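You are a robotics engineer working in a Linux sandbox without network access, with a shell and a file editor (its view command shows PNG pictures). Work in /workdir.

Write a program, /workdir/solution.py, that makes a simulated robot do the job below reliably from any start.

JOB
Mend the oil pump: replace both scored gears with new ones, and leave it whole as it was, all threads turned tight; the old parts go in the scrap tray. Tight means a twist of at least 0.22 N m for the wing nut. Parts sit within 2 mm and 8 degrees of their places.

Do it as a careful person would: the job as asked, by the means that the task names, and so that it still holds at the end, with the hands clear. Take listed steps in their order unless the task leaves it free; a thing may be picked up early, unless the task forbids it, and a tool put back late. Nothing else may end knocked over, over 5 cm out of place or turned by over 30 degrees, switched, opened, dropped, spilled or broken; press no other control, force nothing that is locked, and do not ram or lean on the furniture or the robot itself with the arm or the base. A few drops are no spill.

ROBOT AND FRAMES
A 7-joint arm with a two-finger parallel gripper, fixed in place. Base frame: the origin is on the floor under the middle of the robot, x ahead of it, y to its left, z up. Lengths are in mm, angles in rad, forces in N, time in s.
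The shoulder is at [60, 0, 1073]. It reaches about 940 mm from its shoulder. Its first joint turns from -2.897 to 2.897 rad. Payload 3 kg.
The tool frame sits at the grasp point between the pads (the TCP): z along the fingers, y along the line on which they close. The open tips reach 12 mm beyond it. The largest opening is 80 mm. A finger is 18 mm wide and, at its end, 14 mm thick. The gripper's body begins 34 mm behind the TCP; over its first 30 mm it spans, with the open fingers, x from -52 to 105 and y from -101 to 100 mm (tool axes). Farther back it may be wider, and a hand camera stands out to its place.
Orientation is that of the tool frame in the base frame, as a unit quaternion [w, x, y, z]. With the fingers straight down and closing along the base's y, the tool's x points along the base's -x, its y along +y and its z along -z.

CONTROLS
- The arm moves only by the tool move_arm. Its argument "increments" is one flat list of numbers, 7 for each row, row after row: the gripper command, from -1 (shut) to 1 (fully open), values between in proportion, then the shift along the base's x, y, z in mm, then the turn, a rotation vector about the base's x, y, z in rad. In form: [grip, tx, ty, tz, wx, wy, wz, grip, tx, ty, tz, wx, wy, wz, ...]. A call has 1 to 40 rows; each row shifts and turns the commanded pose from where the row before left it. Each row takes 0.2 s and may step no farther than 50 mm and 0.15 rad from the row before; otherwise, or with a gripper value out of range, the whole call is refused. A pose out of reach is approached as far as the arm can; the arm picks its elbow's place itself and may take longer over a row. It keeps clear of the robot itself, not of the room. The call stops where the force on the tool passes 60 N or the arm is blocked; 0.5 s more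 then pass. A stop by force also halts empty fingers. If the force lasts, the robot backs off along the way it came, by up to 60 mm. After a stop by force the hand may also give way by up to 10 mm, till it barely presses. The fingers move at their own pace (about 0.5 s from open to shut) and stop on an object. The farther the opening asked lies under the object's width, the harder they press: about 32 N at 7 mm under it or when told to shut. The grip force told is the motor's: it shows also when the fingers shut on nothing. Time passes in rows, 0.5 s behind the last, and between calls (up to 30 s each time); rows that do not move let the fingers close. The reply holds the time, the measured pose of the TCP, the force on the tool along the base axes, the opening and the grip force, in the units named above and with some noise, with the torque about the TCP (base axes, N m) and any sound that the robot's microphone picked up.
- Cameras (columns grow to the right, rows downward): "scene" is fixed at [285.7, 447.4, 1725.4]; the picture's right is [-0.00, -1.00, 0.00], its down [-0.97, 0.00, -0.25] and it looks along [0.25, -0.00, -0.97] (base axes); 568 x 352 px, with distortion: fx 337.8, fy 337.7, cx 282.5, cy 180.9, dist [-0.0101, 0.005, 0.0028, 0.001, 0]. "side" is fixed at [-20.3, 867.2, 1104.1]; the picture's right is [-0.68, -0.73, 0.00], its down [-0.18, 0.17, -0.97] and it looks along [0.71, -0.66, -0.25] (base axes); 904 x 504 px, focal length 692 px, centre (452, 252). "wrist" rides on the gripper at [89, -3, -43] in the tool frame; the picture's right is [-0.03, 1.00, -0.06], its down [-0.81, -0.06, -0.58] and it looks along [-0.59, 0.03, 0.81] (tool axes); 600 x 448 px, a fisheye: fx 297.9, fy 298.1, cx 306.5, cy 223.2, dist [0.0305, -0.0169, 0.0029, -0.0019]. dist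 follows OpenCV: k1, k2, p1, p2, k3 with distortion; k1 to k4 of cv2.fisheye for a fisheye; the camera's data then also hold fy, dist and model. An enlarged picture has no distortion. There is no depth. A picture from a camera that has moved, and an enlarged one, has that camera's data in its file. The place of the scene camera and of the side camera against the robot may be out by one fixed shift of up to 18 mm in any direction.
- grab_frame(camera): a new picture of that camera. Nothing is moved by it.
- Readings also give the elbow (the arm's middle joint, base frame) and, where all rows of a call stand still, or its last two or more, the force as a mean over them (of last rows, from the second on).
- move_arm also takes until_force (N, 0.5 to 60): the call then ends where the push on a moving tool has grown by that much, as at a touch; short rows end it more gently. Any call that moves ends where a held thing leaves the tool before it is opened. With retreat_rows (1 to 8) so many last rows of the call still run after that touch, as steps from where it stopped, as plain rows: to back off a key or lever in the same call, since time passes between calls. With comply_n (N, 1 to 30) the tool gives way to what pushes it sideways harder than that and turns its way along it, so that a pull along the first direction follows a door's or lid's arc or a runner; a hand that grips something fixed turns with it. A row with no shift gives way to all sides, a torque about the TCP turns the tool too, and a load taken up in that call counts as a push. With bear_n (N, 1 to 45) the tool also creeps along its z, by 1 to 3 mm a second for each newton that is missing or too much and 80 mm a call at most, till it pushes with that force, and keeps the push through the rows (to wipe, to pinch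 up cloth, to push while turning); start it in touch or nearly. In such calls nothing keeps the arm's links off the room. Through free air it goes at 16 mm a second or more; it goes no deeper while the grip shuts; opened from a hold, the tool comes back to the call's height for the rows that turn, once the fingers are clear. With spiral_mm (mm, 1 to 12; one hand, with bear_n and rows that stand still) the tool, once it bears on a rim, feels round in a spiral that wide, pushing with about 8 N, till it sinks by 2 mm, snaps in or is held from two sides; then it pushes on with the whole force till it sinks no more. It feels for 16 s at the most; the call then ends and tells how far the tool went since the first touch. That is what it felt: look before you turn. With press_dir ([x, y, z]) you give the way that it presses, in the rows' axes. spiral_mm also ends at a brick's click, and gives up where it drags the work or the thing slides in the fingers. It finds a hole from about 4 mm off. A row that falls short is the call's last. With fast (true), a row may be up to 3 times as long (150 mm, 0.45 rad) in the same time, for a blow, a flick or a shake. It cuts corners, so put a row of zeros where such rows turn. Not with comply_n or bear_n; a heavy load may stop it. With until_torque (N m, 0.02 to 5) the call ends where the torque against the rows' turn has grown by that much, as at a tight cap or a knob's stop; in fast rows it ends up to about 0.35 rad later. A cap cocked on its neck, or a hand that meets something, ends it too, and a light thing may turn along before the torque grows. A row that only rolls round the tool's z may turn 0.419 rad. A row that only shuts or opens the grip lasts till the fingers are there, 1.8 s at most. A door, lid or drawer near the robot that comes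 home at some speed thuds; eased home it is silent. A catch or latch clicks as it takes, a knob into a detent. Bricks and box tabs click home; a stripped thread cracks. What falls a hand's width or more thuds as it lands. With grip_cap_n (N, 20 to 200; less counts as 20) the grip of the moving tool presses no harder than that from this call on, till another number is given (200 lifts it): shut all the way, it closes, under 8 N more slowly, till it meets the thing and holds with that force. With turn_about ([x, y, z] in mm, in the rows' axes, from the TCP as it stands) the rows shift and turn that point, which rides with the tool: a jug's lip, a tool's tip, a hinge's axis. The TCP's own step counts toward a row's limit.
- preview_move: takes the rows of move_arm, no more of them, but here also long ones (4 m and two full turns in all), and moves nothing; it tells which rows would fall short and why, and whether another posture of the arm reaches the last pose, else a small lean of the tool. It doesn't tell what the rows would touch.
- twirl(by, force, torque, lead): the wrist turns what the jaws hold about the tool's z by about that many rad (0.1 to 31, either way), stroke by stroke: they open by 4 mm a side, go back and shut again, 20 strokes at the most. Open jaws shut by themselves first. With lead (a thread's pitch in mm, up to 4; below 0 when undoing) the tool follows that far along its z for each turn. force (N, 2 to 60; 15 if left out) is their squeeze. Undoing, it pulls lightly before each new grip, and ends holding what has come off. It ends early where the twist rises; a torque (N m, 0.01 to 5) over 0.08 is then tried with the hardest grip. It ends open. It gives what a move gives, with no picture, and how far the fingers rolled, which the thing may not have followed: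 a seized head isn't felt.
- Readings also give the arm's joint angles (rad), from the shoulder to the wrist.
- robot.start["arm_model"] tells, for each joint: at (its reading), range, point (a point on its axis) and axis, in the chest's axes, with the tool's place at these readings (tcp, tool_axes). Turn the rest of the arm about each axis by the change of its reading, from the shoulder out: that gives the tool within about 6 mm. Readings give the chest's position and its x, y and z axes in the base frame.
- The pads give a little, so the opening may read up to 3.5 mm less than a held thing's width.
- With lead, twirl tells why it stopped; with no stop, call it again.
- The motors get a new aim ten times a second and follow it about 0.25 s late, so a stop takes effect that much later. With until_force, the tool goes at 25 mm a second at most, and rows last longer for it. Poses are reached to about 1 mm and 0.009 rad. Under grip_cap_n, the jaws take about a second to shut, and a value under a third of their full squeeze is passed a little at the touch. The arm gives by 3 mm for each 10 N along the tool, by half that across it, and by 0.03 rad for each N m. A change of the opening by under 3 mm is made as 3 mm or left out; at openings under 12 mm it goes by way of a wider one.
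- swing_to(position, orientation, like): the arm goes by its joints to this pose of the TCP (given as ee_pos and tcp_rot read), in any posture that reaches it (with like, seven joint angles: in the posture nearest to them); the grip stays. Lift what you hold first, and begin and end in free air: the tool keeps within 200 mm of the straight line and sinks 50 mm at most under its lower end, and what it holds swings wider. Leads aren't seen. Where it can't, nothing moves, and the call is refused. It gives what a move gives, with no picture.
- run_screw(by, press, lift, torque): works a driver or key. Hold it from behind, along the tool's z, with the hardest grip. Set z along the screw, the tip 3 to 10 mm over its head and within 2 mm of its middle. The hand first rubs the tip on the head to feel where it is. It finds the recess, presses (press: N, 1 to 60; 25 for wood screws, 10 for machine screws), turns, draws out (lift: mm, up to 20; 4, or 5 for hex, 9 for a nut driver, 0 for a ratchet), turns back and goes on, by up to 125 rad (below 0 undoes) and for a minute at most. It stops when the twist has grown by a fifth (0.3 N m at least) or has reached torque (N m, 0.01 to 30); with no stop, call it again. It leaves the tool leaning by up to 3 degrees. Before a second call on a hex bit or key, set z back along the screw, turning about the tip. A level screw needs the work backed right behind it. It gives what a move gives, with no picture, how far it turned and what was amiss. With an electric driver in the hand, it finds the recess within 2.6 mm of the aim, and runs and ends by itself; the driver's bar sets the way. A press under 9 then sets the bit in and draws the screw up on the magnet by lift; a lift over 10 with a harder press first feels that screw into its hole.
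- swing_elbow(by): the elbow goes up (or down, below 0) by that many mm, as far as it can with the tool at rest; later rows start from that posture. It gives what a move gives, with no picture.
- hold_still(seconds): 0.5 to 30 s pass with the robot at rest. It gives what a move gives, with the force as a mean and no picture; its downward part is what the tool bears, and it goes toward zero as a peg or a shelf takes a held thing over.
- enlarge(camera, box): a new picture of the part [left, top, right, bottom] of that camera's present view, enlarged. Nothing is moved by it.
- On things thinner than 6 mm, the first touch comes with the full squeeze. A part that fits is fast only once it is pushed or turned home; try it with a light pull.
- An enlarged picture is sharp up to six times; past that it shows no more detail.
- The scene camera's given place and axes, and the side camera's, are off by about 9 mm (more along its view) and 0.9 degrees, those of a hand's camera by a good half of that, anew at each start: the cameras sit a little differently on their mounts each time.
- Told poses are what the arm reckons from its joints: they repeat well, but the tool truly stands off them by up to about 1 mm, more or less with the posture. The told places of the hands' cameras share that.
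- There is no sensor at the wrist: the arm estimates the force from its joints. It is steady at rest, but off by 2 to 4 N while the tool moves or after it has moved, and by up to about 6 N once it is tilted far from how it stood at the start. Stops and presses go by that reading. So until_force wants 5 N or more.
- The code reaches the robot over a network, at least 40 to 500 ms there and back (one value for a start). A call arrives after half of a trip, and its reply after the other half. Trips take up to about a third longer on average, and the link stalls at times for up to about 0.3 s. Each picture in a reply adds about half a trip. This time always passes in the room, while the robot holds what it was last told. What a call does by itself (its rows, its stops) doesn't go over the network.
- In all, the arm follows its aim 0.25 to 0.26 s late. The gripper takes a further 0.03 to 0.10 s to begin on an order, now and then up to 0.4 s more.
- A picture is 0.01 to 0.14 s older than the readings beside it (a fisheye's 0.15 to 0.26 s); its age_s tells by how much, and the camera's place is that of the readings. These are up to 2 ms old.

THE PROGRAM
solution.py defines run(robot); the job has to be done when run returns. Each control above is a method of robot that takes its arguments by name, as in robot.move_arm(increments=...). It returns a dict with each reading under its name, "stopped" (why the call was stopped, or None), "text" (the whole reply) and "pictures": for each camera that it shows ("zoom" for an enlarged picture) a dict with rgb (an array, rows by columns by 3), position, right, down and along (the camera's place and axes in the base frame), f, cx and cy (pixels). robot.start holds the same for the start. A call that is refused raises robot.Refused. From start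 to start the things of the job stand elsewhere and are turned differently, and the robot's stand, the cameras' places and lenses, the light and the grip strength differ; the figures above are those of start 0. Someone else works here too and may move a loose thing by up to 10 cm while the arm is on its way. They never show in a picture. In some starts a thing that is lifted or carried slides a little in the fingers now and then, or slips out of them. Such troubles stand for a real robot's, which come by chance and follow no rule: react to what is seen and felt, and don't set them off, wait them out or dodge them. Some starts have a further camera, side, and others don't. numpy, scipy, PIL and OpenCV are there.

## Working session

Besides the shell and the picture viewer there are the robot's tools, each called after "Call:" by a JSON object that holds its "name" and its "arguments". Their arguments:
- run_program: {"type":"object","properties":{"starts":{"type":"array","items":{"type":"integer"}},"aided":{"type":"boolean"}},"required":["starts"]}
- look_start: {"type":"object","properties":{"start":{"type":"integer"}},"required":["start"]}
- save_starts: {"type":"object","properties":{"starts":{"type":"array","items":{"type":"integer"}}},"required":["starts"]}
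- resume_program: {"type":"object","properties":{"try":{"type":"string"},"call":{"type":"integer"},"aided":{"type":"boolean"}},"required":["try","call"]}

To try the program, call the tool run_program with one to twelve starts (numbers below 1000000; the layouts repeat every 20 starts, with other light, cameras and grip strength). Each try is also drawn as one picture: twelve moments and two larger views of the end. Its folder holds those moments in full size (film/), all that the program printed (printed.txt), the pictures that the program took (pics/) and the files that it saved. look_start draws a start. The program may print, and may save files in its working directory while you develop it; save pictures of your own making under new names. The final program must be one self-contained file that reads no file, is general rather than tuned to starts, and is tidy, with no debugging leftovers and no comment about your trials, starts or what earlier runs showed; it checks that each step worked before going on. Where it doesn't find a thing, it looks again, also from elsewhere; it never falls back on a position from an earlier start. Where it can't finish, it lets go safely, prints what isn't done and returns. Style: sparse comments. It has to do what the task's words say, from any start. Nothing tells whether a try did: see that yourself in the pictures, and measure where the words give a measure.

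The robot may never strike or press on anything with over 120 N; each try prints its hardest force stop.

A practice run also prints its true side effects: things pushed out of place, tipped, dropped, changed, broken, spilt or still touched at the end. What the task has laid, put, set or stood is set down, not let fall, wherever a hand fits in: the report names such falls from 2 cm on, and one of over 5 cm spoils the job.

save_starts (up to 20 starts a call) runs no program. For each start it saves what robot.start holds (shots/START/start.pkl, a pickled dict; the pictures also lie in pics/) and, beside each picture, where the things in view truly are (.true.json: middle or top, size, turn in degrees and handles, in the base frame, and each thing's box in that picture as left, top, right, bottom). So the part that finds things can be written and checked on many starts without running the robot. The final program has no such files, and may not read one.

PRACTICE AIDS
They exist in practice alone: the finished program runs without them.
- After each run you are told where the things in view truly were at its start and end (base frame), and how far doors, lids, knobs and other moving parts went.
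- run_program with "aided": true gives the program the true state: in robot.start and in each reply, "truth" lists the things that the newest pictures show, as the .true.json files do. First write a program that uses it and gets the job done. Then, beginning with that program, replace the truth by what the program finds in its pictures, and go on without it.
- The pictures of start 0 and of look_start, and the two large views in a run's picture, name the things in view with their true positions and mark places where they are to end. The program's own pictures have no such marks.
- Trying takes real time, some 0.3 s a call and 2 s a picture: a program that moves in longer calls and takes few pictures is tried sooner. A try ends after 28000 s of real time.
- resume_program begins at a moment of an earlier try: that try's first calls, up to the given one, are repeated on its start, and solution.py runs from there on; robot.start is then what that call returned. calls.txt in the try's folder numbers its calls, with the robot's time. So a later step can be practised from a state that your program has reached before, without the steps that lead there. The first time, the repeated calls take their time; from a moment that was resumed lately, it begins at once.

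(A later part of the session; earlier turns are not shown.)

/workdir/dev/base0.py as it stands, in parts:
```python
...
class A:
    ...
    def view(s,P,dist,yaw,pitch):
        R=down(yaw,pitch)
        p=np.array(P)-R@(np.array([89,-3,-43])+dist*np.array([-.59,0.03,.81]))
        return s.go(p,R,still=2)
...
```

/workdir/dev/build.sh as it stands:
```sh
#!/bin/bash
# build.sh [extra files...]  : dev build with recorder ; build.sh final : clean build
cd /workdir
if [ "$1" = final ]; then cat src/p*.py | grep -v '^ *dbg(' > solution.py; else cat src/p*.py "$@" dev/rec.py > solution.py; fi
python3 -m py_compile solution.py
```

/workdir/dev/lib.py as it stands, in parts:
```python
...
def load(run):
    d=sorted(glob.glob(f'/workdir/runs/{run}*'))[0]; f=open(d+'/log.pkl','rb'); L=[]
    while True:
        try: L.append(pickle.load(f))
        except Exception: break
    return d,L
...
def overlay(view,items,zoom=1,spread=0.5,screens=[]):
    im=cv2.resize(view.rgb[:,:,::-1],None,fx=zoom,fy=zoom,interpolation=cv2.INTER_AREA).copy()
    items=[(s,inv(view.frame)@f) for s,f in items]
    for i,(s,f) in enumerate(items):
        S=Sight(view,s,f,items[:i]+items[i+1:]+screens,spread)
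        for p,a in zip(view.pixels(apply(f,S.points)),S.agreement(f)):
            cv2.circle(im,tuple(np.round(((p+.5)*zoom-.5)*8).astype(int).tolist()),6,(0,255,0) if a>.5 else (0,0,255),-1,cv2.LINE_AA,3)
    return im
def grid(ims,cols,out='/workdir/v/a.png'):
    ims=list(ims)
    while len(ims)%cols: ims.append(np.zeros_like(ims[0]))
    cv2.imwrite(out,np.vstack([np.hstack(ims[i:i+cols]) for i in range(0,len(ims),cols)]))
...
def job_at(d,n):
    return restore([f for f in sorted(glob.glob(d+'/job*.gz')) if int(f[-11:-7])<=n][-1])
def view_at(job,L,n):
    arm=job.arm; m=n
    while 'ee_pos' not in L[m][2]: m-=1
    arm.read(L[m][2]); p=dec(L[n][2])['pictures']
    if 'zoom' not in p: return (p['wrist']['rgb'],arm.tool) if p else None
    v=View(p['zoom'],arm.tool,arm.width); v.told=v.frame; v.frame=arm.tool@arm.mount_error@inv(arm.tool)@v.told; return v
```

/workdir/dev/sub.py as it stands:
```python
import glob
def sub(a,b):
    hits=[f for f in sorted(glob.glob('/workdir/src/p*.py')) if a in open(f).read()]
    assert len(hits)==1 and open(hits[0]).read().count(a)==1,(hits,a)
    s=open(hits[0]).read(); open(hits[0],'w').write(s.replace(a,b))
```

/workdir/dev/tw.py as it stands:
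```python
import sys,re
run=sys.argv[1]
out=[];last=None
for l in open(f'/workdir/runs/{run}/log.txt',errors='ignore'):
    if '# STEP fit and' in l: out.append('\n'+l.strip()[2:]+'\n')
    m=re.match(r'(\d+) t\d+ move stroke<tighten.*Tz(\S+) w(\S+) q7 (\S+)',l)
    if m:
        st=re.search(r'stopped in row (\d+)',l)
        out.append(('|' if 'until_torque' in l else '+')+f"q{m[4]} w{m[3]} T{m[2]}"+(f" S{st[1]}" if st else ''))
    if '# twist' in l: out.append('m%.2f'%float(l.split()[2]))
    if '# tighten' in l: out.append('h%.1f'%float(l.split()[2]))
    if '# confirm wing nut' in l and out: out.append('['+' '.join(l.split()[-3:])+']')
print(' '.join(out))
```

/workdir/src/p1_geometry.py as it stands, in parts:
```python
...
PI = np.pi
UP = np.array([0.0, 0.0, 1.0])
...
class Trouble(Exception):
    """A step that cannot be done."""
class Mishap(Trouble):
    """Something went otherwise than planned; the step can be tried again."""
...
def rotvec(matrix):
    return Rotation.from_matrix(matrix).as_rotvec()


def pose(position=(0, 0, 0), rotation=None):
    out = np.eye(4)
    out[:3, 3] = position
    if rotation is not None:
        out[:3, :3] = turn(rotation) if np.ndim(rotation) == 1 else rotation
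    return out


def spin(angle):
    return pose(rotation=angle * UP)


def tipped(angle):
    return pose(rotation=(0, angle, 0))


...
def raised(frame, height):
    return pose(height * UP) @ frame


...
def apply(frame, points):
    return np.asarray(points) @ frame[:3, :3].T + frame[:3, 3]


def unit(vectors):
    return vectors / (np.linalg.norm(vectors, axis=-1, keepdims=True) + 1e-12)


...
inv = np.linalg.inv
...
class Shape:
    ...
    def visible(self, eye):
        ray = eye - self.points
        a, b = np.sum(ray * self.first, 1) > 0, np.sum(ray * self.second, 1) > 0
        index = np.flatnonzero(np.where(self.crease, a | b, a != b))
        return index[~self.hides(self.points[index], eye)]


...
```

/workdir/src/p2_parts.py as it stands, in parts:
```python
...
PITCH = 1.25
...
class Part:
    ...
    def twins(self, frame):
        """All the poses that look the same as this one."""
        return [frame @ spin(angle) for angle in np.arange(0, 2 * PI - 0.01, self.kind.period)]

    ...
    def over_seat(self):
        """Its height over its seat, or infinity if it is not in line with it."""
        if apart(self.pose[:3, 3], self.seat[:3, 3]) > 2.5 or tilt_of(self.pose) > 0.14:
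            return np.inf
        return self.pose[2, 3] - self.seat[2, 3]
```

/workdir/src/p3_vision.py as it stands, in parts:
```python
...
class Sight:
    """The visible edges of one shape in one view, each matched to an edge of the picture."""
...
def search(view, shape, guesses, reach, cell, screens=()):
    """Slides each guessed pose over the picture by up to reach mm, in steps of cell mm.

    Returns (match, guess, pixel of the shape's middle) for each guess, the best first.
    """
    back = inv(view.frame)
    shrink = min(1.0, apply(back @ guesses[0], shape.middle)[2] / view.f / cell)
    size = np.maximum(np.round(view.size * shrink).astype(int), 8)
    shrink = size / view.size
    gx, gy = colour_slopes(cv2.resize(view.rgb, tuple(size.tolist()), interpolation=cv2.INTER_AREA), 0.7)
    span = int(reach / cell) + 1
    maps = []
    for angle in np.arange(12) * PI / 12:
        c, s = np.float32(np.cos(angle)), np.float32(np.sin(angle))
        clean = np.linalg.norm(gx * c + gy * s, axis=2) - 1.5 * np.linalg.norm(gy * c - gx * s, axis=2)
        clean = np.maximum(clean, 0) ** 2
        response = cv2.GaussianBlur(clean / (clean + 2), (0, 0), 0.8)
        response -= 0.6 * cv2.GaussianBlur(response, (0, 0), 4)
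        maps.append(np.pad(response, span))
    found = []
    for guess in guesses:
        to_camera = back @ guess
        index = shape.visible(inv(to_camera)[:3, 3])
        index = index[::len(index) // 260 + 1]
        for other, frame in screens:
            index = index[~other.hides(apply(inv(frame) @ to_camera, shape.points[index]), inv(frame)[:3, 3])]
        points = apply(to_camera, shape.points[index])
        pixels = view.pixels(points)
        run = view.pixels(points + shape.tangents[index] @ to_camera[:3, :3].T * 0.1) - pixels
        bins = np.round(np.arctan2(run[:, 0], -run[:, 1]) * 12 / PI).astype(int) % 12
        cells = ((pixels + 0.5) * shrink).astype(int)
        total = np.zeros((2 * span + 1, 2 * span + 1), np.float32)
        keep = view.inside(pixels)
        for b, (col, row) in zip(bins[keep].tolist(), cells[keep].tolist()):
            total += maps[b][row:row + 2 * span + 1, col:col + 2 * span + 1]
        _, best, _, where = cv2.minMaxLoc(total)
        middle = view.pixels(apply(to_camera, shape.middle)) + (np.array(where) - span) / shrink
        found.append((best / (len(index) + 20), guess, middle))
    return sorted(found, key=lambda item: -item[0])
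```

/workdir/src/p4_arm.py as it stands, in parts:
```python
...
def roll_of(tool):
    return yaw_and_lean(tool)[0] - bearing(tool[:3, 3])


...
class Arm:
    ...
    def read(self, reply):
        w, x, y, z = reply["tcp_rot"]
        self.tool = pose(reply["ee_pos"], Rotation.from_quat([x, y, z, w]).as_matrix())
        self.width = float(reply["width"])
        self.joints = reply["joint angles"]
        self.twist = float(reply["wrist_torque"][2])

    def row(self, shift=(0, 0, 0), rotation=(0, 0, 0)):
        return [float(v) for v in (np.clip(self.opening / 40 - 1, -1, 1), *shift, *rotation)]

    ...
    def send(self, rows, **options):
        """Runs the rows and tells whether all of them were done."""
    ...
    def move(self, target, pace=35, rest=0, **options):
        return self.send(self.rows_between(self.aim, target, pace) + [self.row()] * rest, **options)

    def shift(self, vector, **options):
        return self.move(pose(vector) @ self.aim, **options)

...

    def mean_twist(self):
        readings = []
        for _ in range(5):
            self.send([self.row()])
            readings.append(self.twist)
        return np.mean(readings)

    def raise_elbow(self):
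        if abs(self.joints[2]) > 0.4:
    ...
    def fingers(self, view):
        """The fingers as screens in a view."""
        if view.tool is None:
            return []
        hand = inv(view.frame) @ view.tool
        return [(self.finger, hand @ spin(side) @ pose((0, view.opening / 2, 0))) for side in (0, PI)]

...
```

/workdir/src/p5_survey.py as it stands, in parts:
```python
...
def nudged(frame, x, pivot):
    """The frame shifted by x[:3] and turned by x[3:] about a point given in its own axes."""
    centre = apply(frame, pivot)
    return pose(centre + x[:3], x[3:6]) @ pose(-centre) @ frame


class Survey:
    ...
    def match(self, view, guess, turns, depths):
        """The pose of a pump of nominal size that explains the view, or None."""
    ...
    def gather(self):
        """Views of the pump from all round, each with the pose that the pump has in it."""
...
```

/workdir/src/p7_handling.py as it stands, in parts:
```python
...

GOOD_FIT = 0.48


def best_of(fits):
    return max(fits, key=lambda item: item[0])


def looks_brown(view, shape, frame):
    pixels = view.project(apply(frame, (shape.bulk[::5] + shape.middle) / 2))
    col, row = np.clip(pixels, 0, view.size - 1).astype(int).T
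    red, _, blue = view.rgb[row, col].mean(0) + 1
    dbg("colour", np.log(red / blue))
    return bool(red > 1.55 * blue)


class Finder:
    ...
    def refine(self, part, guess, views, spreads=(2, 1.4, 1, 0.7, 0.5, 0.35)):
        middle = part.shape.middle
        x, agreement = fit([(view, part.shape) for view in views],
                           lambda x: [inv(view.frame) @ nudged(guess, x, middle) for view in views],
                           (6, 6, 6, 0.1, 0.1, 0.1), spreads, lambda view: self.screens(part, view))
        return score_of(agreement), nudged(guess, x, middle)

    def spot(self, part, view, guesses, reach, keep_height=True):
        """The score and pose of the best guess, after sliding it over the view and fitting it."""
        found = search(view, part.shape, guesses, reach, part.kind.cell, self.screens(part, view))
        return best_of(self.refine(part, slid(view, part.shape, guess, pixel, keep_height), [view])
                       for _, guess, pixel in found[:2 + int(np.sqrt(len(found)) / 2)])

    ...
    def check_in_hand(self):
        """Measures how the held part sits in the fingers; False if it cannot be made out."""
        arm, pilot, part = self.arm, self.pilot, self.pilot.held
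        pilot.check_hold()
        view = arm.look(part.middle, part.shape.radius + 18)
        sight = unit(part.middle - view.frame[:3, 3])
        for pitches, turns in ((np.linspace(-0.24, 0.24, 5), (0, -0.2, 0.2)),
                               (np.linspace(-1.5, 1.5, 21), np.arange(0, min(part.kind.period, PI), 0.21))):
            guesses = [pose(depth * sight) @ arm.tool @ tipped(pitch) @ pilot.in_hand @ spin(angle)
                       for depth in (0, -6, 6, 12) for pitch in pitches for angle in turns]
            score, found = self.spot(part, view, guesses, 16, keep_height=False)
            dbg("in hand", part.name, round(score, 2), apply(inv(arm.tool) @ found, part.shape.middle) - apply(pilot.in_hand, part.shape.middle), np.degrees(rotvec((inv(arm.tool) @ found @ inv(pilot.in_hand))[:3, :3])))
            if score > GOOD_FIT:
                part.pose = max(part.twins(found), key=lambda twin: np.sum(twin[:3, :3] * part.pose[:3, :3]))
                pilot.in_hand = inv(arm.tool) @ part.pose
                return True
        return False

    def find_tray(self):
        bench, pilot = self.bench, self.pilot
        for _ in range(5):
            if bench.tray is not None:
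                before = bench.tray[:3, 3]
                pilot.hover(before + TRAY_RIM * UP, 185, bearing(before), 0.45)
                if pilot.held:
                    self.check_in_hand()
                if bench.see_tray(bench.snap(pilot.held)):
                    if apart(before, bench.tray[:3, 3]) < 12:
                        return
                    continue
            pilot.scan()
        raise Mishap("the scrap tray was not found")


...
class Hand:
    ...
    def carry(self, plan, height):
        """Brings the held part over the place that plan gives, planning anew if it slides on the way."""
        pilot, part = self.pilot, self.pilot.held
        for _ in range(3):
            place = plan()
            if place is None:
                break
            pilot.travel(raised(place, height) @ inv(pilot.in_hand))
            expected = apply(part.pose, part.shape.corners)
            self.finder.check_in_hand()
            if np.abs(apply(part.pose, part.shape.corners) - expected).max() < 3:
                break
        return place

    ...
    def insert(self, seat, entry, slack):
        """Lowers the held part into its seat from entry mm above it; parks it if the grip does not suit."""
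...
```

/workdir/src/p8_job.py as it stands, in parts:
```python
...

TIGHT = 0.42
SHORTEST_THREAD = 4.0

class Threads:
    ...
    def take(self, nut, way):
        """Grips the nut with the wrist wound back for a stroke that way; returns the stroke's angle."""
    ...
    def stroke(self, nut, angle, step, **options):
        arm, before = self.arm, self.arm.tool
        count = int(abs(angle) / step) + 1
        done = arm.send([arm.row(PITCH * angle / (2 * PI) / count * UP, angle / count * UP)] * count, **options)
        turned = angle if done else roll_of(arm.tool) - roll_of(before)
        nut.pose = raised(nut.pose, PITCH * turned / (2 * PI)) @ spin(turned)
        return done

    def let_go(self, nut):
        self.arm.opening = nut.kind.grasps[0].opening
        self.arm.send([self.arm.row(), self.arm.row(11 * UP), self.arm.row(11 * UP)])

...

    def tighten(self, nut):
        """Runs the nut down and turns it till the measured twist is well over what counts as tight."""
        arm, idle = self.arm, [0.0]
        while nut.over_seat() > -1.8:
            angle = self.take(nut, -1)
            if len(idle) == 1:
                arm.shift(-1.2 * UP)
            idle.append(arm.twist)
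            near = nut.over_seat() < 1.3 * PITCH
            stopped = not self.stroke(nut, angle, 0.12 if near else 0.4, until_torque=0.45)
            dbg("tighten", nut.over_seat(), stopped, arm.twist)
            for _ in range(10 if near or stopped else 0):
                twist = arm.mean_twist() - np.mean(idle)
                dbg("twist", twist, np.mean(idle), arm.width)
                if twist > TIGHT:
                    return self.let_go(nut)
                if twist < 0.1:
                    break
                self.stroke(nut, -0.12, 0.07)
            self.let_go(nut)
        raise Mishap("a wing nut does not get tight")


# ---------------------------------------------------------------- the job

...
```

View /workdir/v/a.png

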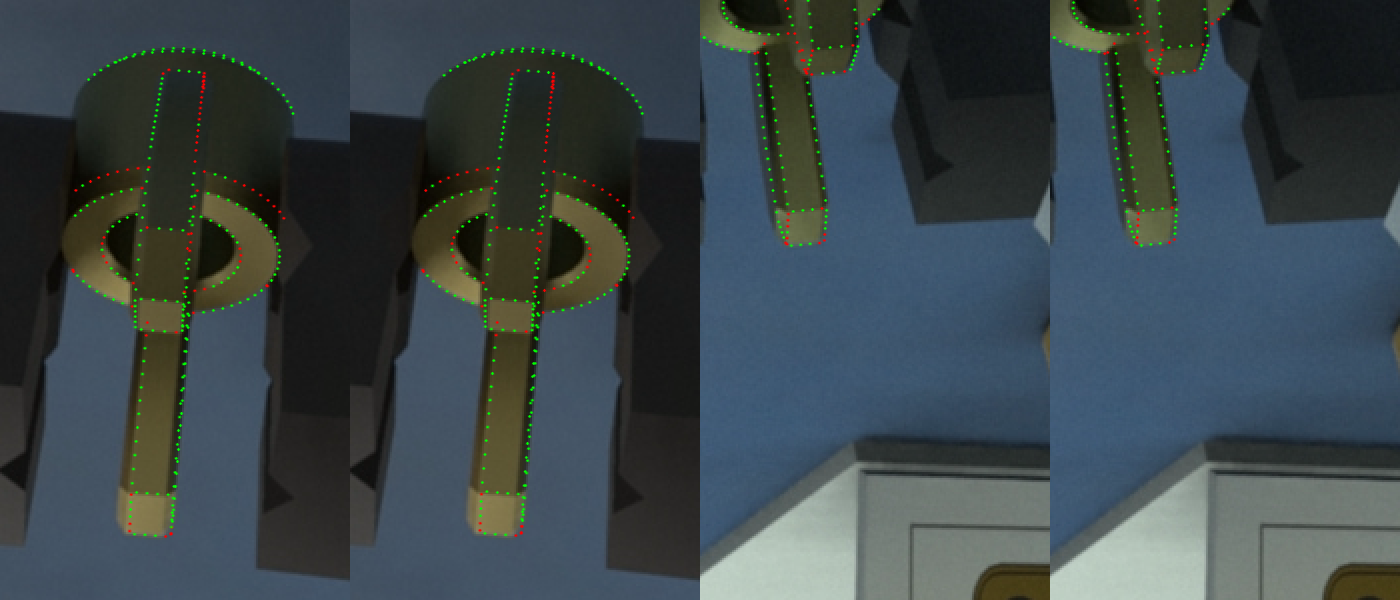

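```bash
cd /workdir && python3 - <<'EOF'
import sys; sys.path.insert(0,'dev')
from sub import sub
sub('''    """Slides each guessed pose over the picture by up to reach mm, in steps of cell mm.
''','''    """Slides each guessed pose over the picture by up to reach mm (across, down), in steps of cell mm.
''')
sub("    span = int(reach / cell) + 1\n","    wide, high = span = (np.broadcast_to(reach, 2) / cell).astype(int) + 1\n")
sub("maps.append(np.pad(response, span))","maps.append(np.pad(response, [(high, high), (wide, wide)]))")
sub("np.zeros((2 * span + 1, 2 * span + 1), np.float32)","np.zeros((2 * high + 1, 2 * wide + 1), np.float32)")
sub("maps[b][row:row + 2 * span + 1, col:col + 2 * span + 1]","maps[b][row:row + 2 * high + 1, col:col + 2 * wide + 1]")
s=open('src/p7_handling.py').read()
a=s.index("        sight = unit(part.middle - view.frame[:3, 3])\n"); b=s.index("    def find_tray")
s=s[:a]+'''        sight = unit(part.middle - view.frame[:3, 3])
        fits = [self.refine(part, part.pose, [view])]
        for pitches, turns in ((np.linspace(-0.24, 0.24, 5), (0, -0.2, 0.2)),
                               (np.linspace(-1.5, 1.5, 21), np.arange(0, min(part.kind.period, PI), 0.21))):
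            if best_of(fits)[0] < SURE_FIT:
                guesses = [pose(depth * sight) @ arm.tool @ tipped(pitch) @ pilot.in_hand @ spin(angle)
                           for depth in (0, -6, 6, 12) for pitch in pitches for angle in turns]
                fits.append(self.spot(part, view, guesses, (2, 16), keep_height=False))
            fits.append(self.refine(part, best_of(fits)[1], [view]))
        score, found = fits[-1]
        dbg("in hand", part.name, len(fits), round(score, 2), apply(inv(arm.tool) @ found, part.shape.middle) - apply(pilot.in_hand, part.shape.middle), np.degrees(rotvec((inv(arm.tool) @ found @ inv(pilot.in_hand))[:3, :3])))
        if score > GOOD_FIT:
            part.pose = max(part.twins(found), key=lambda twin: np.sum(twin[:3, :3] * part.pose[:3, :3]))
            pilot.in_hand = inv(arm.tool) @ part.pose
        return score > GOOD_FIT

'''+s[b:]
s=s.replace("GOOD_FIT = 0.48\n","GOOD_FIT, SURE_FIT = 0.48, 0.64\n")
open('src/p7_handling.py','w').write(s)
EOF
cat > dev/ih_test.py <<'EOF'
exec(open('/workdir/dev/lib.py').read())
IH=pickle.load(open('/workdir/dev/ih.pkl','rb')); rng=np.random.default_rng(int(sys.argv[1])); cache={}
last=[]
def dbg(*a): last[:]=a
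bad=0;N=0;t=time.time();errs=[]
for (run,n),(name,true,s) in IH.items():
    if run not in cache: cache={run:load(run)}
    d,L=cache[run]; job=job_at(d,n); v=view_at(job,L,n); job.bench.parts=[]
    part=job.nuts[0] if 'nut' in name else job.cover if 'cover' in name else job.old[0]
    job.arm.look=lambda *a:v
    for k in range(3):
        a=rng.uniform(0,2*PI); r=rng.uniform(2,10); p=rng.normal()*0.12; sp=rng.normal()*0.06*(name!='cover')
        job.pilot.held=part; job.pilot.in_hand=pose((r*np.cos(a),0,r*np.sin(a)))@tipped(p)@true@spin(sp)
        ok=job.finder.check_in_hand(); N+=1
        e=min(np.abs(apply(tw,part.shape.corners)-apply(true,part.shape.corners)).max() for tw in part.twins(job.pilot.in_hand)); errs.append(e)
        if not ok or e>1: bad+=1; print(run,n,name,ok,'slide',np.array([r*np.cos(a),r*np.sin(a),np.degrees(p),np.degrees(sp)]).round(),'err',e.round(1),last[2:4],round(s,2))
print(bad,N,np.median(errs),time.time()-t)
EOF
python3 dev/ih_test.py 0
```

```text
015_start0 441 scored gear False slide [-8. -3. -7.  1.] err 14.3 [5, np.float64(0.29)] 0.67
015_start0 507 wing nut True slide [-3. -9. -0. -5.] err 17.2 [5, np.float64(0.53)] 0.71
015_start0 832 wing nut True slide [ 6. -7.  1. -5.] err 16.6 [5, np.float64(0.58)] 0.71
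015_start0 1130 wing nut False slide [ -0.  -9. -13.  -1.] err 12.5 [5, np.float64(0.41)] 0.69
015_start105 326 wing nut True slide [-3. -2.  8.  5.] err 4.2 [3, np.float64(0.66)] 0.75
015_start105 493 scored gear True slide [-2. -4. -8.  1.] err 7.1 [5, np.float64(0.51)] 0.68
015_start105 493 scored gear True slide [ 2.  6.  3. -1.] err 5.1 [5, np.float64(0.52)] 0.68
015_start105 493 scored gear True slide [ 6. -6.  2. -5.] err 1.5 [5, np.float64(0.56)] 0.68
8 96 0.03827486292322097 38.54528760910034
```

```bash
cd /workdir && python3 - <<'EOF'
s=open('src/p7_handling.py').read()
a=s.index("        sight = unit(part.middle - view.frame[:3, 3])\n"); b=s.index('        dbg("in hand"')
s=s[:a]+'''        sight = unit(part.middle - view.frame[:3, 3])
        across = np.cross(sight, arm.tool[:3, 1])

        def slides(start, *ranges):
            return [nudged(start, np.r_[shift * across + depth * sight, pitch * arm.tool[:3, 1]], part.shape.middle)
                    @ spin(angle) for shift, depth, pitch, angle in itertools.product(*ranges)]

        fits = [self.refine(part, part.pose, [view])]
        if fits[0][0] < SURE_FIT or gap(part.shape, fits[0][1], part.pose) > 2:
            guesses = slides(part.pose, [0], (0, -6, 6, 12), np.linspace(-1.5, 1.5, 21),
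                             np.arange(0, min(part.kind.period, PI), 0.21))
            fits.append(self.spot(part, view, guesses, (2, 22), keep_height=False))
            fits += [self.refine(part, guess, [view])
                     for guess in slides(part.pose, range(-12, 13, 3), (-3, 5), (-0.2, 0, 0.2), [0])]
            for _ in range(2):
                fits += [self.refine(part, guess, [view])
                         for guess in slides(best_of(fits)[1], (-2, 0, 2), (-3, 3), (-0.08, 0.08), [0])]
        score, found = self.refine(part, best_of(fits)[1], [view])
'''+s[b:]
s=s.replace('''def looks_brown(''','''def gap(shape, first, second):
    return np.linalg.norm(apply(first, shape.corners) - apply(second, shape.corners), axis=1).max()


def looks_brown(''')
s=s.replace('''            expected = apply(part.pose, part.shape.corners)
            self.finder.check_in_hand()
            if np.abs(apply(part.pose, part.shape.corners) - expected).max() < 3:
''','''            expected = part.pose
            self.finder.check_in_hand()
            if gap(part.shape, part.pose, expected) < 3:
''')
open('src/p7_handling.py','w').write(s)
EOF
(python3 dev/ih_test.py 0 & python3 dev/ih_test.py 1; wait)
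```

```text
015_start0 832 wing nut True slide [-8.  6.  5.  7.] err 16.6 [80, np.float64(0.57)] 0.71
015_start105 125 wing nut True slide [ 5.  1.  7. -9.] err 15.3 [80, np.float64(0.65)] 0.78
2 96 0.04023310184349484 372.33860325813293
015_start0 386 scored gear False slide [ 7. -5. -9. -5.] err 11.0 [80, np.float64(0.36)] 0.7
015_start0 832 wing nut True slide [ 5.  2. -8. -8.] err 16.5 [80, np.float64(0.58)] 0.71
015_start0 832 wing nut True slide [ 6. -7.  1. -5.] err 16.6 [80, np.float64(0.57)] 0.71
3 96 0.041835899280684125 381.6195504665375
```

```bash
cd /workdir && cat > dev/ih_t2.py <<'EOF'
exec(open('/workdir/dev/lib.py').read())
IH=pickle.load(open('/workdir/dev/ih.pkl','rb'))
ims=[]
for run,n,sl in [('015_start0',832,(5,2,-8,-8)),('015_start105',125,(5,1,7,-9)),('015_start0',386,(7,-5,-9,-5))]:
    d,L=load(run); job=job_at(d,n); v=view_at(job,L,n); name,true,s=IH[run,n]; part=job.nuts[0] if 'nut' in name else job.old[0]; job.bench.parts=[]
    job.arm.look=lambda *a:v
    job.pilot.held=part; job.pilot.in_hand=pose((sl[0],0,sl[1]))@tipped(np.radians(sl[2]))@true@spin(np.radians(sl[3]))
    job.finder.check_in_hand()
    for f in (v.tool@true,part.pose):
        S=Sight(v,part.shape,inv(v.frame)@f,job.arm.fingers(v),.5); print(len(S.points),len(part.shape.visible(inv(inv(v.frame)@f)[:3,3])),len(part.shape.points))
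    ims.append(overlay(v,[(part.shape,part.pose)],.7,screens=job.arm.fingers(v)))
grid(ims,3)
EOF
python3 dev/ih_t2.py
```

```text
# in hand wing nut 80 0.58 [-4.81  0.07 -1.62] [  7.23   4.85 -84.77]
291 355 1153
173 347 1153
# in hand wing nut 80 0.65 [-6.06 -0.   -0.79] [ -4.24  -6.45 -82.91]
310 368 1153
181 376 1153
# in hand scored gear 80 0.41 [-14.3   -2.68 -14.91] [ -5.73 -39.1    2.56]
684 716 3770
671 706 3770
```

View /workdir/v/a.png

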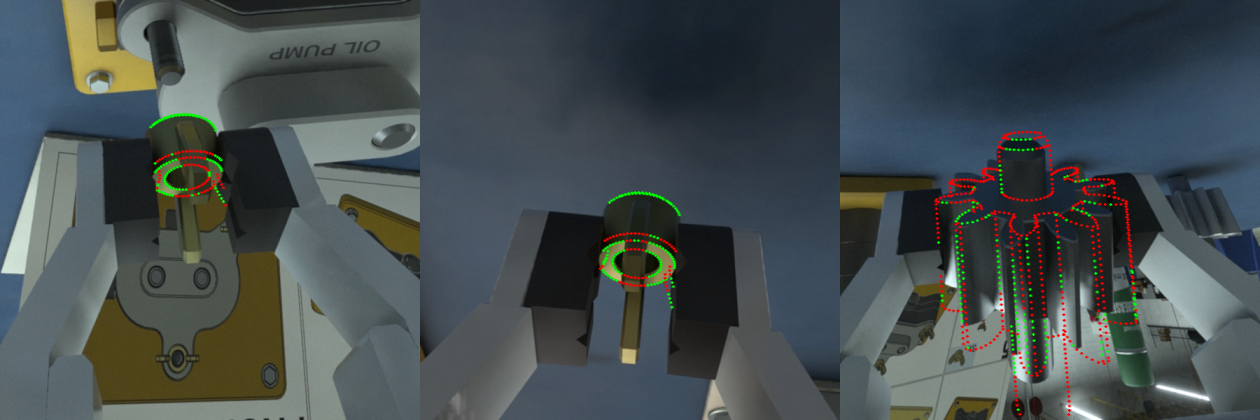

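```bash
cd /workdir && python3 - <<'EOF'
import sys; sys.path.insert(0,'dev')
from sub import sub
sub('''            guesses = slides(part.pose, [0], (0, -6, 6, 12), np.linspace(-1.5, 1.5, 21),
                             np.arange(0, min(part.kind.period, PI), 0.21))
''','''            guesses = slides(part.pose, [0], (0, -6, 6, 12), np.linspace(-1.5, 1.5, 21), np.linspace(-0.26, 0.26, 5))
''')
sub("slides(best_of(fits)[1], (-2, 0, 2), (-3, 3), (-0.08, 0.08), [0])]","slides(best_of(fits)[1], (-1.5, 1.5), (-3, 3), (-0.08, 0.08), (-0.08, 0.08))]")
s=open('src/p8_job.py').read()
a=s.index("    def tighten(self, nut):"); b=s.index("# ---------------------------------------------------------------- the job")
s=s[:a]+'''    def tighten(self, nut):
        """Runs the nut down and turns it on, bit by bit, till the twist is well over what counts as tight."""
        arm, idle = self.arm, [0.0]
        while nut.over_seat() > -2.5:
            angle = self.take(nut, -1)
            if len(idle) == 1:
                arm.shift(-1.2 * UP)
            idle.append(arm.twist)
            end = roll_of(arm.tool) + angle
            free = self.stroke(nut, angle, 0.15 if nut.over_seat() < 1.3 * PITCH else 0.4, until_torque=0.45)
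            dbg("tighten", nut.over_seat(), free, arm.twist)
            twists = [0, 0]
            while not free and roll_of(arm.tool) > end - 0.4:
                if not self.stroke(nut, -0.1, 0.06):
                    break
                twists.append(arm.twist - np.mean(idle))
                if np.mean(twists[-3:]) > TWIST_AIM:
                    dbg("twist", np.mean(twists[-3:]), np.mean(idle))
                    return self.let_go(nut)
            self.let_go(nut)
        raise Mishap("a wing nut does not get tight")


'''+s[b:]
s=s.replace("TIGHT = 0.42\n","TIGHT = 0.22\nTWIST_AIM = 2.5 * TIGHT\n")
open('src/p8_job.py','w').write(s)
sub('''    def mean_twist(self):
        readings = []
        for _ in range(5):
            self.send([self.row()])
            readings.append(self.twist)
        return np.mean(readings)

''','')
EOF
(python3 dev/ih_test.py 2 & python3 dev/ih_test.py 1; wait)
```

```text
0 96 0.04249385988806169 363.00505208969116
015_start105 560 wing nut True slide [ 3. -3.  8.  3.] err 1.9 [1, np.float64(0.68)] 0.78
1 96 0.044920266318370566 366.1214826107025
```

```bash
cd /workdir && python3 - <<'EOF'
import sys; sys.path.insert(0,'dev')
from sub import sub
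for m in ("the hand camera does not see the pump","too few clear views of the pump","the views of the pump do not agree"):
    sub(f'raise Trouble("{m}")',f'raise Mishap("{m}")')
sub('''        if arm.move(raised(touch, -10), pace=0.8, until_force=7):
            raise Trouble("the pump is not where it was seen")
        error = arm.tool[2, 3] - touch[2, 3]
        dbg("height error", error)
        arm.move(raised(touch, 50))
''','''        missed = arm.move(raised(touch, -10), pace=0.8, until_force=7)
        error = arm.tool[2, 3] - touch[2, 3]
        dbg("height error", error)
        arm.move(raised(touch, 50))
        if missed:
            raise Mishap("the pump is not where it was seen")
''')
sub('''        guess, sightings = self.gather()
        mount = self.arm.mount
''','''        self.arm.mount_error = np.eye(4)
        guess, sightings = self.gather()
        mount = self.arm.mount
''')
EOF
dev/build.sh
```

```text
(no output)
```

Call:
{"name": "run_program", "arguments": {"starts": [101,113,115,111]}}

```text
start 101: the program ran to its end; ended at 1540 s after 923 calls; force stops 0; side effects: none; picture: runs/016_start101/film.png
truly, at the start (base frame, mm): new gear middle [640.0, 444.0, 771.0], turned 7.0 degrees; new gear middle [554.0, 393.0, 771.0], turned 90.0 degrees; pump cover middle [737.0, 338.0, 815.0], turned -50.0 degrees; wing nut middle [675.0, 351.0, 820.0], turned -50.0 degrees; wing nut middle [738.0, 276.0, 821.0], turned 69.0 degrees; wing nut middle [767.0, 364.0, 820.0], turned -50.0 degrees; scored gear middle [720.0, 348.0, 798.0], turned -50.0 degrees; scored gear middle [743.0, 320.0, 798.0], turned -32.0 degrees; scrap tray top [925.0, 131.0, 744.0], turned -59.0 degrees
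truly, at the end (base frame, mm): new gear middle [720.0, 348.0, 798.0], turned -14.0 degrees; new gear middle [742.0, 320.0, 798.0], turned 148.0 degrees; pump cover middle [736.0, 339.0, 815.0], turned -50.0 degrees; wing nut middle [675.0, 351.0, 820.0], turned -151.0 degrees; wing nut middle [738.0, 276.0, 820.0], turned -158.0 degrees; wing nut middle [767.0, 364.0, 820.0], turned -157.0 degrees; scored gear middle [902.0, 151.0, 770.0], turned -104.0 degrees; scored gear middle [932.0, 94.0, 770.0], turned -75.0 degrees; scrap tray top [925.0, 131.0, 744.0], turned -59.0 degrees; scrap tray middle [925.0, 131.0, 757.0], turned -59.0 degrees; leaflet middle [903.0, 506.0, 879.0], turned -55.0 degrees
The pump is mended.

start 113: the program ran to its end; ended at 1499 s after 925 calls; force stops 0; side effects: none; picture: runs/016_start113/film.png
truly, at the start (base frame, mm): new gear middle [277.0, 683.0, 755.0], turned 66.0 degrees; new gear middle [506.0, 543.0, 765.0], turned 70.0 degrees; pump cover middle [541.0, 402.0, 810.0], turned -40.0 degrees; wing nut middle [478.0, 403.0, 816.0], turned 95.0 degrees; wing nut middle [554.0, 341.0, 815.0], turned -107.0 degrees; wing nut middle [566.0, 432.0, 815.0], turned -90.0 degrees; scored gear middle [523.0, 408.0, 792.0], turned -40.0 degrees; scored gear middle [550.0, 386.0, 792.0], turned -22.0 degrees; scrap tray top [739.0, 241.0, 739.0], turned -26.0 degrees
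truly, at the end (base frame, mm): new gear middle [523.0, 409.0, 792.0], turned -76.0 degrees; new gear middle [550.0, 386.0, 792.0], turned 123.0 degrees; pump cover middle [541.0, 403.0, 810.0], turned -40.0 degrees; wing nut middle [478.0, 403.0, 814.0], turned -48.0 degrees; wing nut middle [554.0, 341.0, 814.0], turned -65.0 degrees; wing nut middle [566.0, 432.0, 814.0], turned -51.0 degrees; scored gear middle [706.0, 239.0, 769.0], turned -111.0 degrees; scored gear middle [772.0, 235.0, 769.0], turned -36.0 degrees; scrap tray top [739.0, 241.0, 739.0], turned -26.0 degrees; scrap tray middle [739.0, 241.0, 752.0], turned -26.0 degrees
The pump is mended.

start 115: the program ran to its end; ended at 1366 s after 972 calls; force stops 0; side effects: none; picture: runs/016_start115/film.png
truly, at the start (base frame, mm): new gear middle [487.0, 650.0, 775.0], turned 143.0 degrees; new gear middle [632.0, 505.0, 780.0], turned -55.0 degrees; pump cover middle [605.0, 377.0, 824.0], turned -45.0 degrees; wing nut middle [544.0, 383.0, 830.0], turned 21.0 degrees; wing nut middle [613.0, 315.0, 828.0], turned -45.0 degrees; wing nut middle [633.0, 404.0, 830.0], turned 114.0 degrees; scored gear middle [588.0, 384.0, 807.0], turned -45.0 degrees; scored gear middle [613.0, 359.0, 807.0], turned -27.0 degrees; scrap tray top [809.0, 231.0, 754.0], turned -44.0 degrees
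truly, at the end (base frame, mm): new gear middle [588.0, 384.0, 807.0], turned 135.0 degrees; new gear middle [614.0, 359.0, 807.0], turned 9.0 degrees; pump cover middle [606.0, 377.0, 824.0], turned -45.0 degrees; wing nut middle [544.0, 383.0, 828.0], turned -172.0 degrees; wing nut middle [613.0, 315.0, 828.0], turned 175.0 degrees; wing nut middle [633.0, 404.0, 828.0], turned 1.0 degrees; scored gear middle [778.0, 247.0, 784.0], turned -111.0 degrees; scored gear middle [825.0, 201.0, 784.0], turned -45.0 degrees; scrap tray top [809.0, 231.0, 754.0], turned -44.0 degrees; scrap tray middle [809.0, 231.0, 768.0], turned -44.0 degrees; leaflet middle [842.0, 548.0, 875.0], turned -50.0 degrees
The pump is mended.

start 111: the program ran to its end; ended at 1130 s after 795 calls; force stops 0; side effects: none; picture: runs/016_start111/film.png
truly, at the start (base frame, mm): new gear middle [521.0, 225.0, 778.0], turned -171.0 degrees; new gear middle [690.0, 555.0, 778.0], turned 21.0 degrees; pump cover middle [667.0, 259.0, 821.0], turned -52.0 degrees; wing nut middle [608.0, 272.0, 827.0], turned -143.0 degrees; wing nut middle [667.0, 198.0, 827.0], turned -157.0 degrees; wing nut middle [697.0, 282.0, 828.0], turned 108.0 degrees; scored gear middle [652.0, 268.0, 805.0], turned -52.0 degrees; scored gear middle [673.0, 241.0, 805.0], turned -34.0 degrees; scrap tray top [856.0, 47.0, 753.0], turned -34.0 degrees
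truly, at the end (base frame, mm): new gear middle [673.0, 241.0, 805.0], turned -141.0 degrees; new gear middle [652.0, 268.0, 805.0], turned 20.0 degrees; pump cover middle [668.0, 259.0, 821.0], turned -52.0 degrees; wing nut middle [608.0, 272.0, 826.0], turned -175.0 degrees; wing nut middle [667.0, 198.0, 826.0], turned 177.0 degrees; wing nut middle [697.0, 282.0, 826.0], turned -174.0 degrees; scored gear middle [817.0, 57.0, 782.0], turned -126.0 degrees; scored gear middle [869.0, 19.0, 778.0], turned -60.0 degrees; scrap tray top [856.0, 47.0, 753.0], turned -34.0 degrees; scrap tray middle [856.0, 47.0, 766.0], turned -34.0 degrees; leaflet middle [904.0, 355.0, 888.0], turned -61.0 degrees
The pump is mended.
```

```bash
cd /workdir; cp -r src bak/src016; cat > dev/sum.py <<'EOF'
# compact health summary of runs
import sys,re,glob
import numpy as np
for pat in sys.argv[1:]:
  for d in sorted(glob.glob(f'/workdir/runs/{pat}*')):
    L=open(d+'/log.txt',errors='ignore').read().split('\n'); n=0
    sc={'spot':[],'confirm':[],'in hand':[]}; notes=[]; tw=[]; ins=[]; T=[]
    for l in L:
        if re.match(r'\d+ t',l):
            n=int(l.split()[0])
            m=re.search(r'stroke<tighten.*Tz(\S+)',l)
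            if m: T.append(float(m[1]))
            e=re.search(r"\[['\"].*",l)
            if e and not re.search(r'every row is in reach|torque grew|push grew|touch',e[0]) and ' prev ' not in l: notes.append(f'{n}:{l.split()[3][:30]} {e[0][:90]}')
        for k in sc:
            m=re.match(r'   # %s (wing nut|cover|new gear|scored gear) (\d+ )?([01]\.\d+)(.*)'%k,l)
            if m:
                sc[k].append(float(m[3]))
                if k=='in hand' and int(m[2])>1: notes.append(f'{n}:in hand {m[1]} {m[3]}'+re.sub(' +',' ',m[4]))
                elif float(m[3])<0.58: notes.append(f'{n}:{k} {m[1]} {m[3]}')
        if 'MISHAP' in l: notes.append(f'{n}:'+l.strip()[2:])
        if '# twist' in l: tw.append('%.2f/%.2f'%(float(l.split()[2]),max(T))); T=[]
        if '# insert' in l: ins.append('%s%.1f'%(l.split()[2][0],float(l.split()[-1])))
        if '# height error' in l: he=float(l.split()[-1])
    print('==',d.split('/')[-1],[l for l in L if l.startswith('wall')],'he %.1f'%he,'twist',*tw,'| ins',*ins,'| med',*['%.2f'%np.median(v) for v in sc.values() if v])
    for x in notes[:25]: print('    ',x)
EOF
python3 dev/sum.py 016; python3 dev/tw.py 016_start101 | sed -E 's/ w[0-9.]+//g' | cut -c1-900
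```

```text
== 016_start101 ['wall 1223 cpu 42'] he 0.7 twist 0.76/0.97 0.62/0.79 0.57/0.85 | ins n1.3 n1.6 c0.3 w-0.0 w0.2 w0.2 | med 0.75 0.74 0.70
     20:move<feel_height<find_pump<att ['stopped in row 17: the force on the tool changed by as much as was asked; the commanded 
     22:raise_elbow<attempt<work ['out of reach, approached as far as the arm can: row 1']
     134:move<touch_down<set_down<park< ['stopped in row 9: the force on the tool changed by as much as was asked; the commanded p
     143:raise_elbow<attempt<work ['out of reach, approached as far as the arm can: row 1']
     230:move<touch_down<set_down<park< ['stopped in row 9: the force on the tool changed by as much as was asked; the commanded p
     331:move<touch_down<set_down<park< ['stopped in row 8: the force on the tool changed by as much as was asked; the commanded p
     360:move<touch_down<set_down<park< ['stopped in row 8: the force on the tool changed by as much as was asked; the commanded p
     369:raise_elbow<attempt<work ['out of reach, approached as far as the arm can: row 1']
     392:in hand scored gear 0.61 [-0.29 -0.18 0.02] [ 0.02 0.27 -0.18]
     395:move<touch_down<set_down<scrap ['stopped in row 8: the force on the tool changed by as much as was asked; the commanded p
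     429:move<touch_down<set_down<scrap ['stopped in row 9: the force on the tool changed by as much as was asked; the commanded p
     465:move<touch_down<insert<fit_gea ['stopped in row 8: the force on the tool changed by as much as was asked; the commanded p
     495:move<touch_down<insert<fit_gea ['stopped in row 7: the force on the tool changed by as much as was asked; the commanded p
     525:move<touch_down<insert<fit_cov ['stopped in row 8: the force on the tool changed by as much as was asked; the commanded p
     560:move<touch_down<insert<fit_nut ['stopped in row 9: the force on the tool changed by as much as was asked; the commanded p
     681:move<touch_down<insert<fit_nut ['stopped in row 9: the force on the tool changed by as much as was asked; the commanded p
     773:raise_elbow<attempt<work ['out of reach, approached as far as the arm can: row 1']
     804:move<touch_down<insert<fit_nut ['stopped in row 5: the force on the tool changed by as much as was asked; the commanded p
     914:raise_elbow<attempt<work ['out of reach, approached as far as the arm can: row 1']
== 016_start111 ['wall 927 cpu 36'] he 1.6 twist 0.65/0.72 0.65/0.74 0.56/0.74 | ins n0.8 n0.9 c-0.1 w-1.9 w-1.5 w-1.5 | med 0.78 0.76 0.74
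     19:move<feel_height<find_pump<att ['stopped in row 14: the force on the tool changed by as much as was asked; the commanded 
     105:move<touch_down<set_down<park< ['stopped in row 8: the force on the tool changed by as much as was asked; the commanded p
     108:raise_elbow<attempt<work ['out of reach, approached as far as the arm can: row 1']
     115:raise_elbow<attempt<work ['out of reach, approached as far as the arm can: row 1']
     181:move<touch_down<set_down<park< ['stopped in row 8: the force on the tool changed by as much as was asked; the commanded p
     190:raise_elbow<attempt<work ['out of reach, approached as far as the arm can: row 1']
     250:move<touch_down<set_down<park< ['stopped in row 6: the force on the tool changed by as much as was asked; the commanded p
     259:raise_elbow<attempt<work ['out of reach, approached as far as the arm can: row 1']
     281:move<touch_down<set_down<park< ['stopped in row 7: the force on the tool changed by as much as was asked; the commanded p
     284:raise_elbow<attempt<work ['out of reach, approached as far as the arm can: row 1']
     291:raise_elbow<attempt<work ['out of reach, approached as far as the arm can: row 1']
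     316:move<touch_down<set_down<scrap ['stopped in row 7: the force on the tool changed by as much as was asked; the commanded p
     350:move<touch_down<set_down<scrap ['stopped in row 9: the force on the tool changed by as much as was asked; the commanded p
     353:raise_elbow<attempt<work ['out of reach, approached as far as the arm can: row 1']
     387:move<touch_down<insert<fit_gea ['stopped in row 6: the force on the tool changed by as much as was asked; the commanded p
     425:move<touch_down<insert<fit_gea ['stopped in row 7: the force on the tool changed by as much as was asked; the commanded p
     454:move<touch_down<insert<fit_cov ['stopped in row 8: the force on the tool changed by as much as was asked; the commanded p
     490:move<touch_down<insert<fit_nut ['stopped in row 7: the force on the tool changed by as much as was asked; the commanded p
     561:raise_elbow<attempt<work ['out of reach, approached as far as the arm can: row 1']
     593:move<touch_down<insert<fit_nut ['stopped in row 9: the force on the tool changed by as much as was asked; the commanded p
     665:raise_elbow<attempt<work ['out of reach, approached as far as the arm can: row 1']
     696:move<touch_down<insert<fit_nut ['stopped in row 9: the force on the tool changed by as much as was asked; the commanded p
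     772:raise_elbow<attempt<work ['out of reach, approached as far as the arm can: row 1']
== 016_start113 ['wall 1178 cpu 43'] he -0.1 twist 0.72/0.88 0.71/1.00 0.67/0.70 | ins n0.5 n0.9 c-0.0 w-1.4 w-0.8 w-0.7 | med 0.79 0.77 0.74
     20:move<feel_height<find_pump<att ['stopped in row 16: the force on the tool changed by as much as was asked; the commanded 
     120:move<touch_down<set_down<park< ['stopped in row 8: the force on the tool changed by as much as was asked; the commanded p
     129:raise_elbow<attempt<work ['out of reach, approached as far as the arm can: row 1']
     211:move<touch_down<set_down<park< ['stopped in row 9: the force on the tool changed by as much as was asked; the commanded p
     220:raise_elbow<attempt<work ['out of reach, approached as far as the arm can: row 1']
     300:move<touch_down<set_down<park< ['stopped in row 8: the force on the tool changed by as much as was asked; the commanded p
     303:raise_elbow<attempt<work ['out of reach, approached as far as the arm can: row 1']
     310:raise_elbow<attempt<work ['out of reach, approached as far as the arm can: row 1']
     330:move<touch_down<set_down<park< ['stopped in row 9: the force on the tool changed by as much as was asked; the commanded p
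     339:raise_elbow<attempt<work ['out of reach, approached as far as the arm can: row 1']
     363:move<touch_down<set_down<scrap ['stopped in row 6: the force on the tool changed by as much as was asked; the commanded p
     397:move<touch_down<set_down<scrap ['stopped in row 8: the force on the tool changed by as much as was asked; the commanded p
     430:move<touch_down<set_down<park< ['stopped in row 8: the force on the tool changed by as much as was asked; the commanded p
     451:travel<carry<insert<fit_gear<a ['stopped in row 4: the held thing left the tool; the commanded pose is now the measured o
     451:MISHAP the new gear slipped out of the fingers
     452:raise_elbow<attempt<work ['out of reach, approached as far as the arm can: row 1']
     455:spot new gear 0.18
     482:move<touch_down<insert<fit_gea ['stopped in row 7: the force on the tool changed by as much as was asked; the commanded p
     515:move<touch_down<insert<fit_gea ['stopped in row 8: the force on the tool changed by as much as was asked; the commanded p
     541:in hand cover 0.74 [0.5 0.13 4.41] [ 0.16 0.02 -0.01]
     548:move<touch_down<insert<fit_cov ['stopped in row 8: the force on the tool changed by as much as was asked; the commanded p
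     577:move<touch_down<insert<fit_nut ['stopped in row 9: the force on the tool changed by as much as was asked; the commanded p
     671:raise_elbow<attempt<work ['out of reach, approached as far as the arm can: row 1']
     695:move<touch_down<insert<fit_nut ['stopped in row 9: the force on the tool changed by as much as was asked; the commanded p
     788:raise_elbow<attempt<work ['out of reach, approached as far as the arm can: row 1']
== 016_start115 ['wall 1080 cpu 50'] he 2.5 twist 0.56/0.80 0.70/0.85 0.57/0.69 | ins n0.7 n0.6 n0.8 c-0.2 w-0.1 w-0.0 w0.4 | med 0.77 0.76 0.73
     22:move<feel_height<find_pump<att ['stopped in row 12: the force on the tool changed by as much as was asked; the commanded 
     124:in hand wing nut 0.77 [ 0.2 -0.19 2.11] [-0.36 0.16 0.32]
     127:move<touch_down<set_down<park< ['stopped in row 9: the force on the tool changed by as much as was asked; the commanded p
     136:raise_elbow<attempt<work ['out of reach, approached as far as the arm can: row 1']
     230:in hand wing nut 0.79 [-0.18 0.19 1.95] [ 0.07 0.28 -0.1 ]
     233:move<touch_down<set_down<park< ['stopped in row 8: the force on the tool changed by as much as was asked; the commanded p
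     242:raise_elbow<attempt<work ['out of reach, approached as far as the arm can: row 1']
     336:in hand wing nut 0.79 [0.2 0.32 2.48] [-0.37 0.24 0.24]
     339:move<touch_down<set_down<park< ['stopped in row 7: the force on the tool changed by as much as was asked; the commanded p
     348:raise_elbow<attempt<work ['out of reach, approached as far as the arm can: row 1']
     370:move<touch_down<set_down<park< ['stopped in row 8: the force on the tool changed by as much as was asked; the commanded p
     379:raise_elbow<attempt<work ['out of reach, approached as far as the arm can: row 1']
     403:move<touch_down<set_down<scrap ['stopped in row 9: the force on the tool changed by as much as was asked; the commanded p
     437:move<touch_down<set_down<scrap ['stopped in row 8: the force on the tool changed by as much as was asked; the commanded p
     468:move<touch_down<set_down<park< ['stopped in row 7: the force on the tool changed by as much as was asked; the commanded p
     493:move<touch_down<insert<fit_gea ['stopped in row 8: the force on the tool changed by as much as was asked; the commanded p
     518:move<touch_down<insert<fit_gea ['stopped in row 8: the force on the tool changed by as much as was asked; the commanded p
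     547:move<touch_down<insert<fit_gea ['stopped in row 7: the force on the tool changed by as much as was asked; the commanded p
     576:move<touch_down<insert<fit_cov ['stopped in row 8: the force on the tool changed by as much as was asked; the commanded p
     611:move<touch_down<insert<fit_nut ['stopped in row 9: the force on the tool changed by as much as was asked; the commanded p
     705:raise_elbow<attempt<work ['out of reach, approached as far as the arm can: row 1']
     733:move<touch_down<insert<fit_nut ['stopped in row 8: the force on the tool changed by as much as was asked; the commanded p
     828:raise_elbow<attempt<work ['out of reach, approached as far as the arm can: row 1']
     862:move<touch_down<insert<fit_nut ['stopped in row 4: the force on the tool changed by as much as was asked; the commanded p
     949:raise_elbow<attempt<work ['out of reach, approached as far as the arm can: row 1']

STEP fit and tighten wing nut 1 533
 [] 0.2 96.0] [78.78] 0.4 90.0] |q0.904 T0.08 h8.3 |q0.909 T-0.08 h7.7 |q0.913 T-0.07 h7.1 |q0.918 T0.1 h6.5 |q0.89 T0.15 h5.8 |q0.881 T0.03 h5.2 |q0.88 T0.03 h4.6 |q0.869 T0.1 h4.0 |q0.85 T-0.03 h3.3 |q0.845 T0.11 h2.7 |q0.836 T-0.05 h2.1 |q0.829 T0.05 h1.5 |q0.826 T0.0 h0.8 |q-0.309 T-0.18 S14 h0.4 +q-0.244 T0.6 +q-0.157 T0.64 +q-0.063 T0.57 +q0.03 T0.37 +q0.124 T0.2 +q0.218 T0.17 +q0.295 T0.76 +q0.384 T0.8 +q0.473 T0.97 m0.76 [70.89] 0.2 79.4] 
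STEP fit and tighten wing nut 2 659
 [1.88] 0.2 80.7] [78.61] 0.1 90.2] |q0.792 T0.16 h8.1 |q0.782 T0.12 h7.5 |q0.775 T0.11 h6.9 |q0.775 T0.02 h6.3 |q0.771 T0.07 h5.6 |q0.761 T0.1 h5.0 |q0.752 T0.19 h4.4 |q0.747 T0.17 h3.8 |q0.745 T0.01 h3.1 |q0.737 T0.12 h2.5 |q0.721 T0.03 h1.9 |q0.716 T0.13 h1.3 |q0.71 T0.17 h0.6 |q-0.449 T-0.12 S14 h0.3 +q-0.38 T0.79 +q-0.284 T0.52 +q-0.192 T0.62 +q-0.094 T0.46 +q-0.002 T0.1 +q0.099 T0.16 +q0.178 T0.69 +q0.267 T0.68 +q0.36 T0.79 m0.62 [70.75] 0.3 72.1] 
STEP fit and tighten wing nut 3 779
 [1.55] 0.0 -99.8] [77.98] 0.7 -91.1] |q0.958 T-0.02 h7.5 |q0.949 T0.01 h6.9 |q0.953 T0.02 h6.3 |q0.953 T0.14 h5.6 |q0.949 T0.08 h5.0 |q0.949 T-0.03 h4.4 |q0.949 T-0.1 h3.8 |q0.946 T0.25 h3.1 |q0.946 T0.02 h2.5 |q0.949 T0.09 h1.9 |q0.946 T0.07 h1.3 |q0.949 T0.02 h0.6 |q0.946 T0.18 h0.0 |q-0.276 T-0.28 S14 h-0.4 +q-0.204 T0.34 +q-0.115 T0.47 +q-0.021 T0.67 +q0.079 T0.51 +q0.176 T0.45 +q0.278 T0.2 +q0.37 T0.29 +q0.464 T0.48 +q0.548 T0.67 +q0.642 T0.85 m0.57 [70.14] 0.9 73.6]
```

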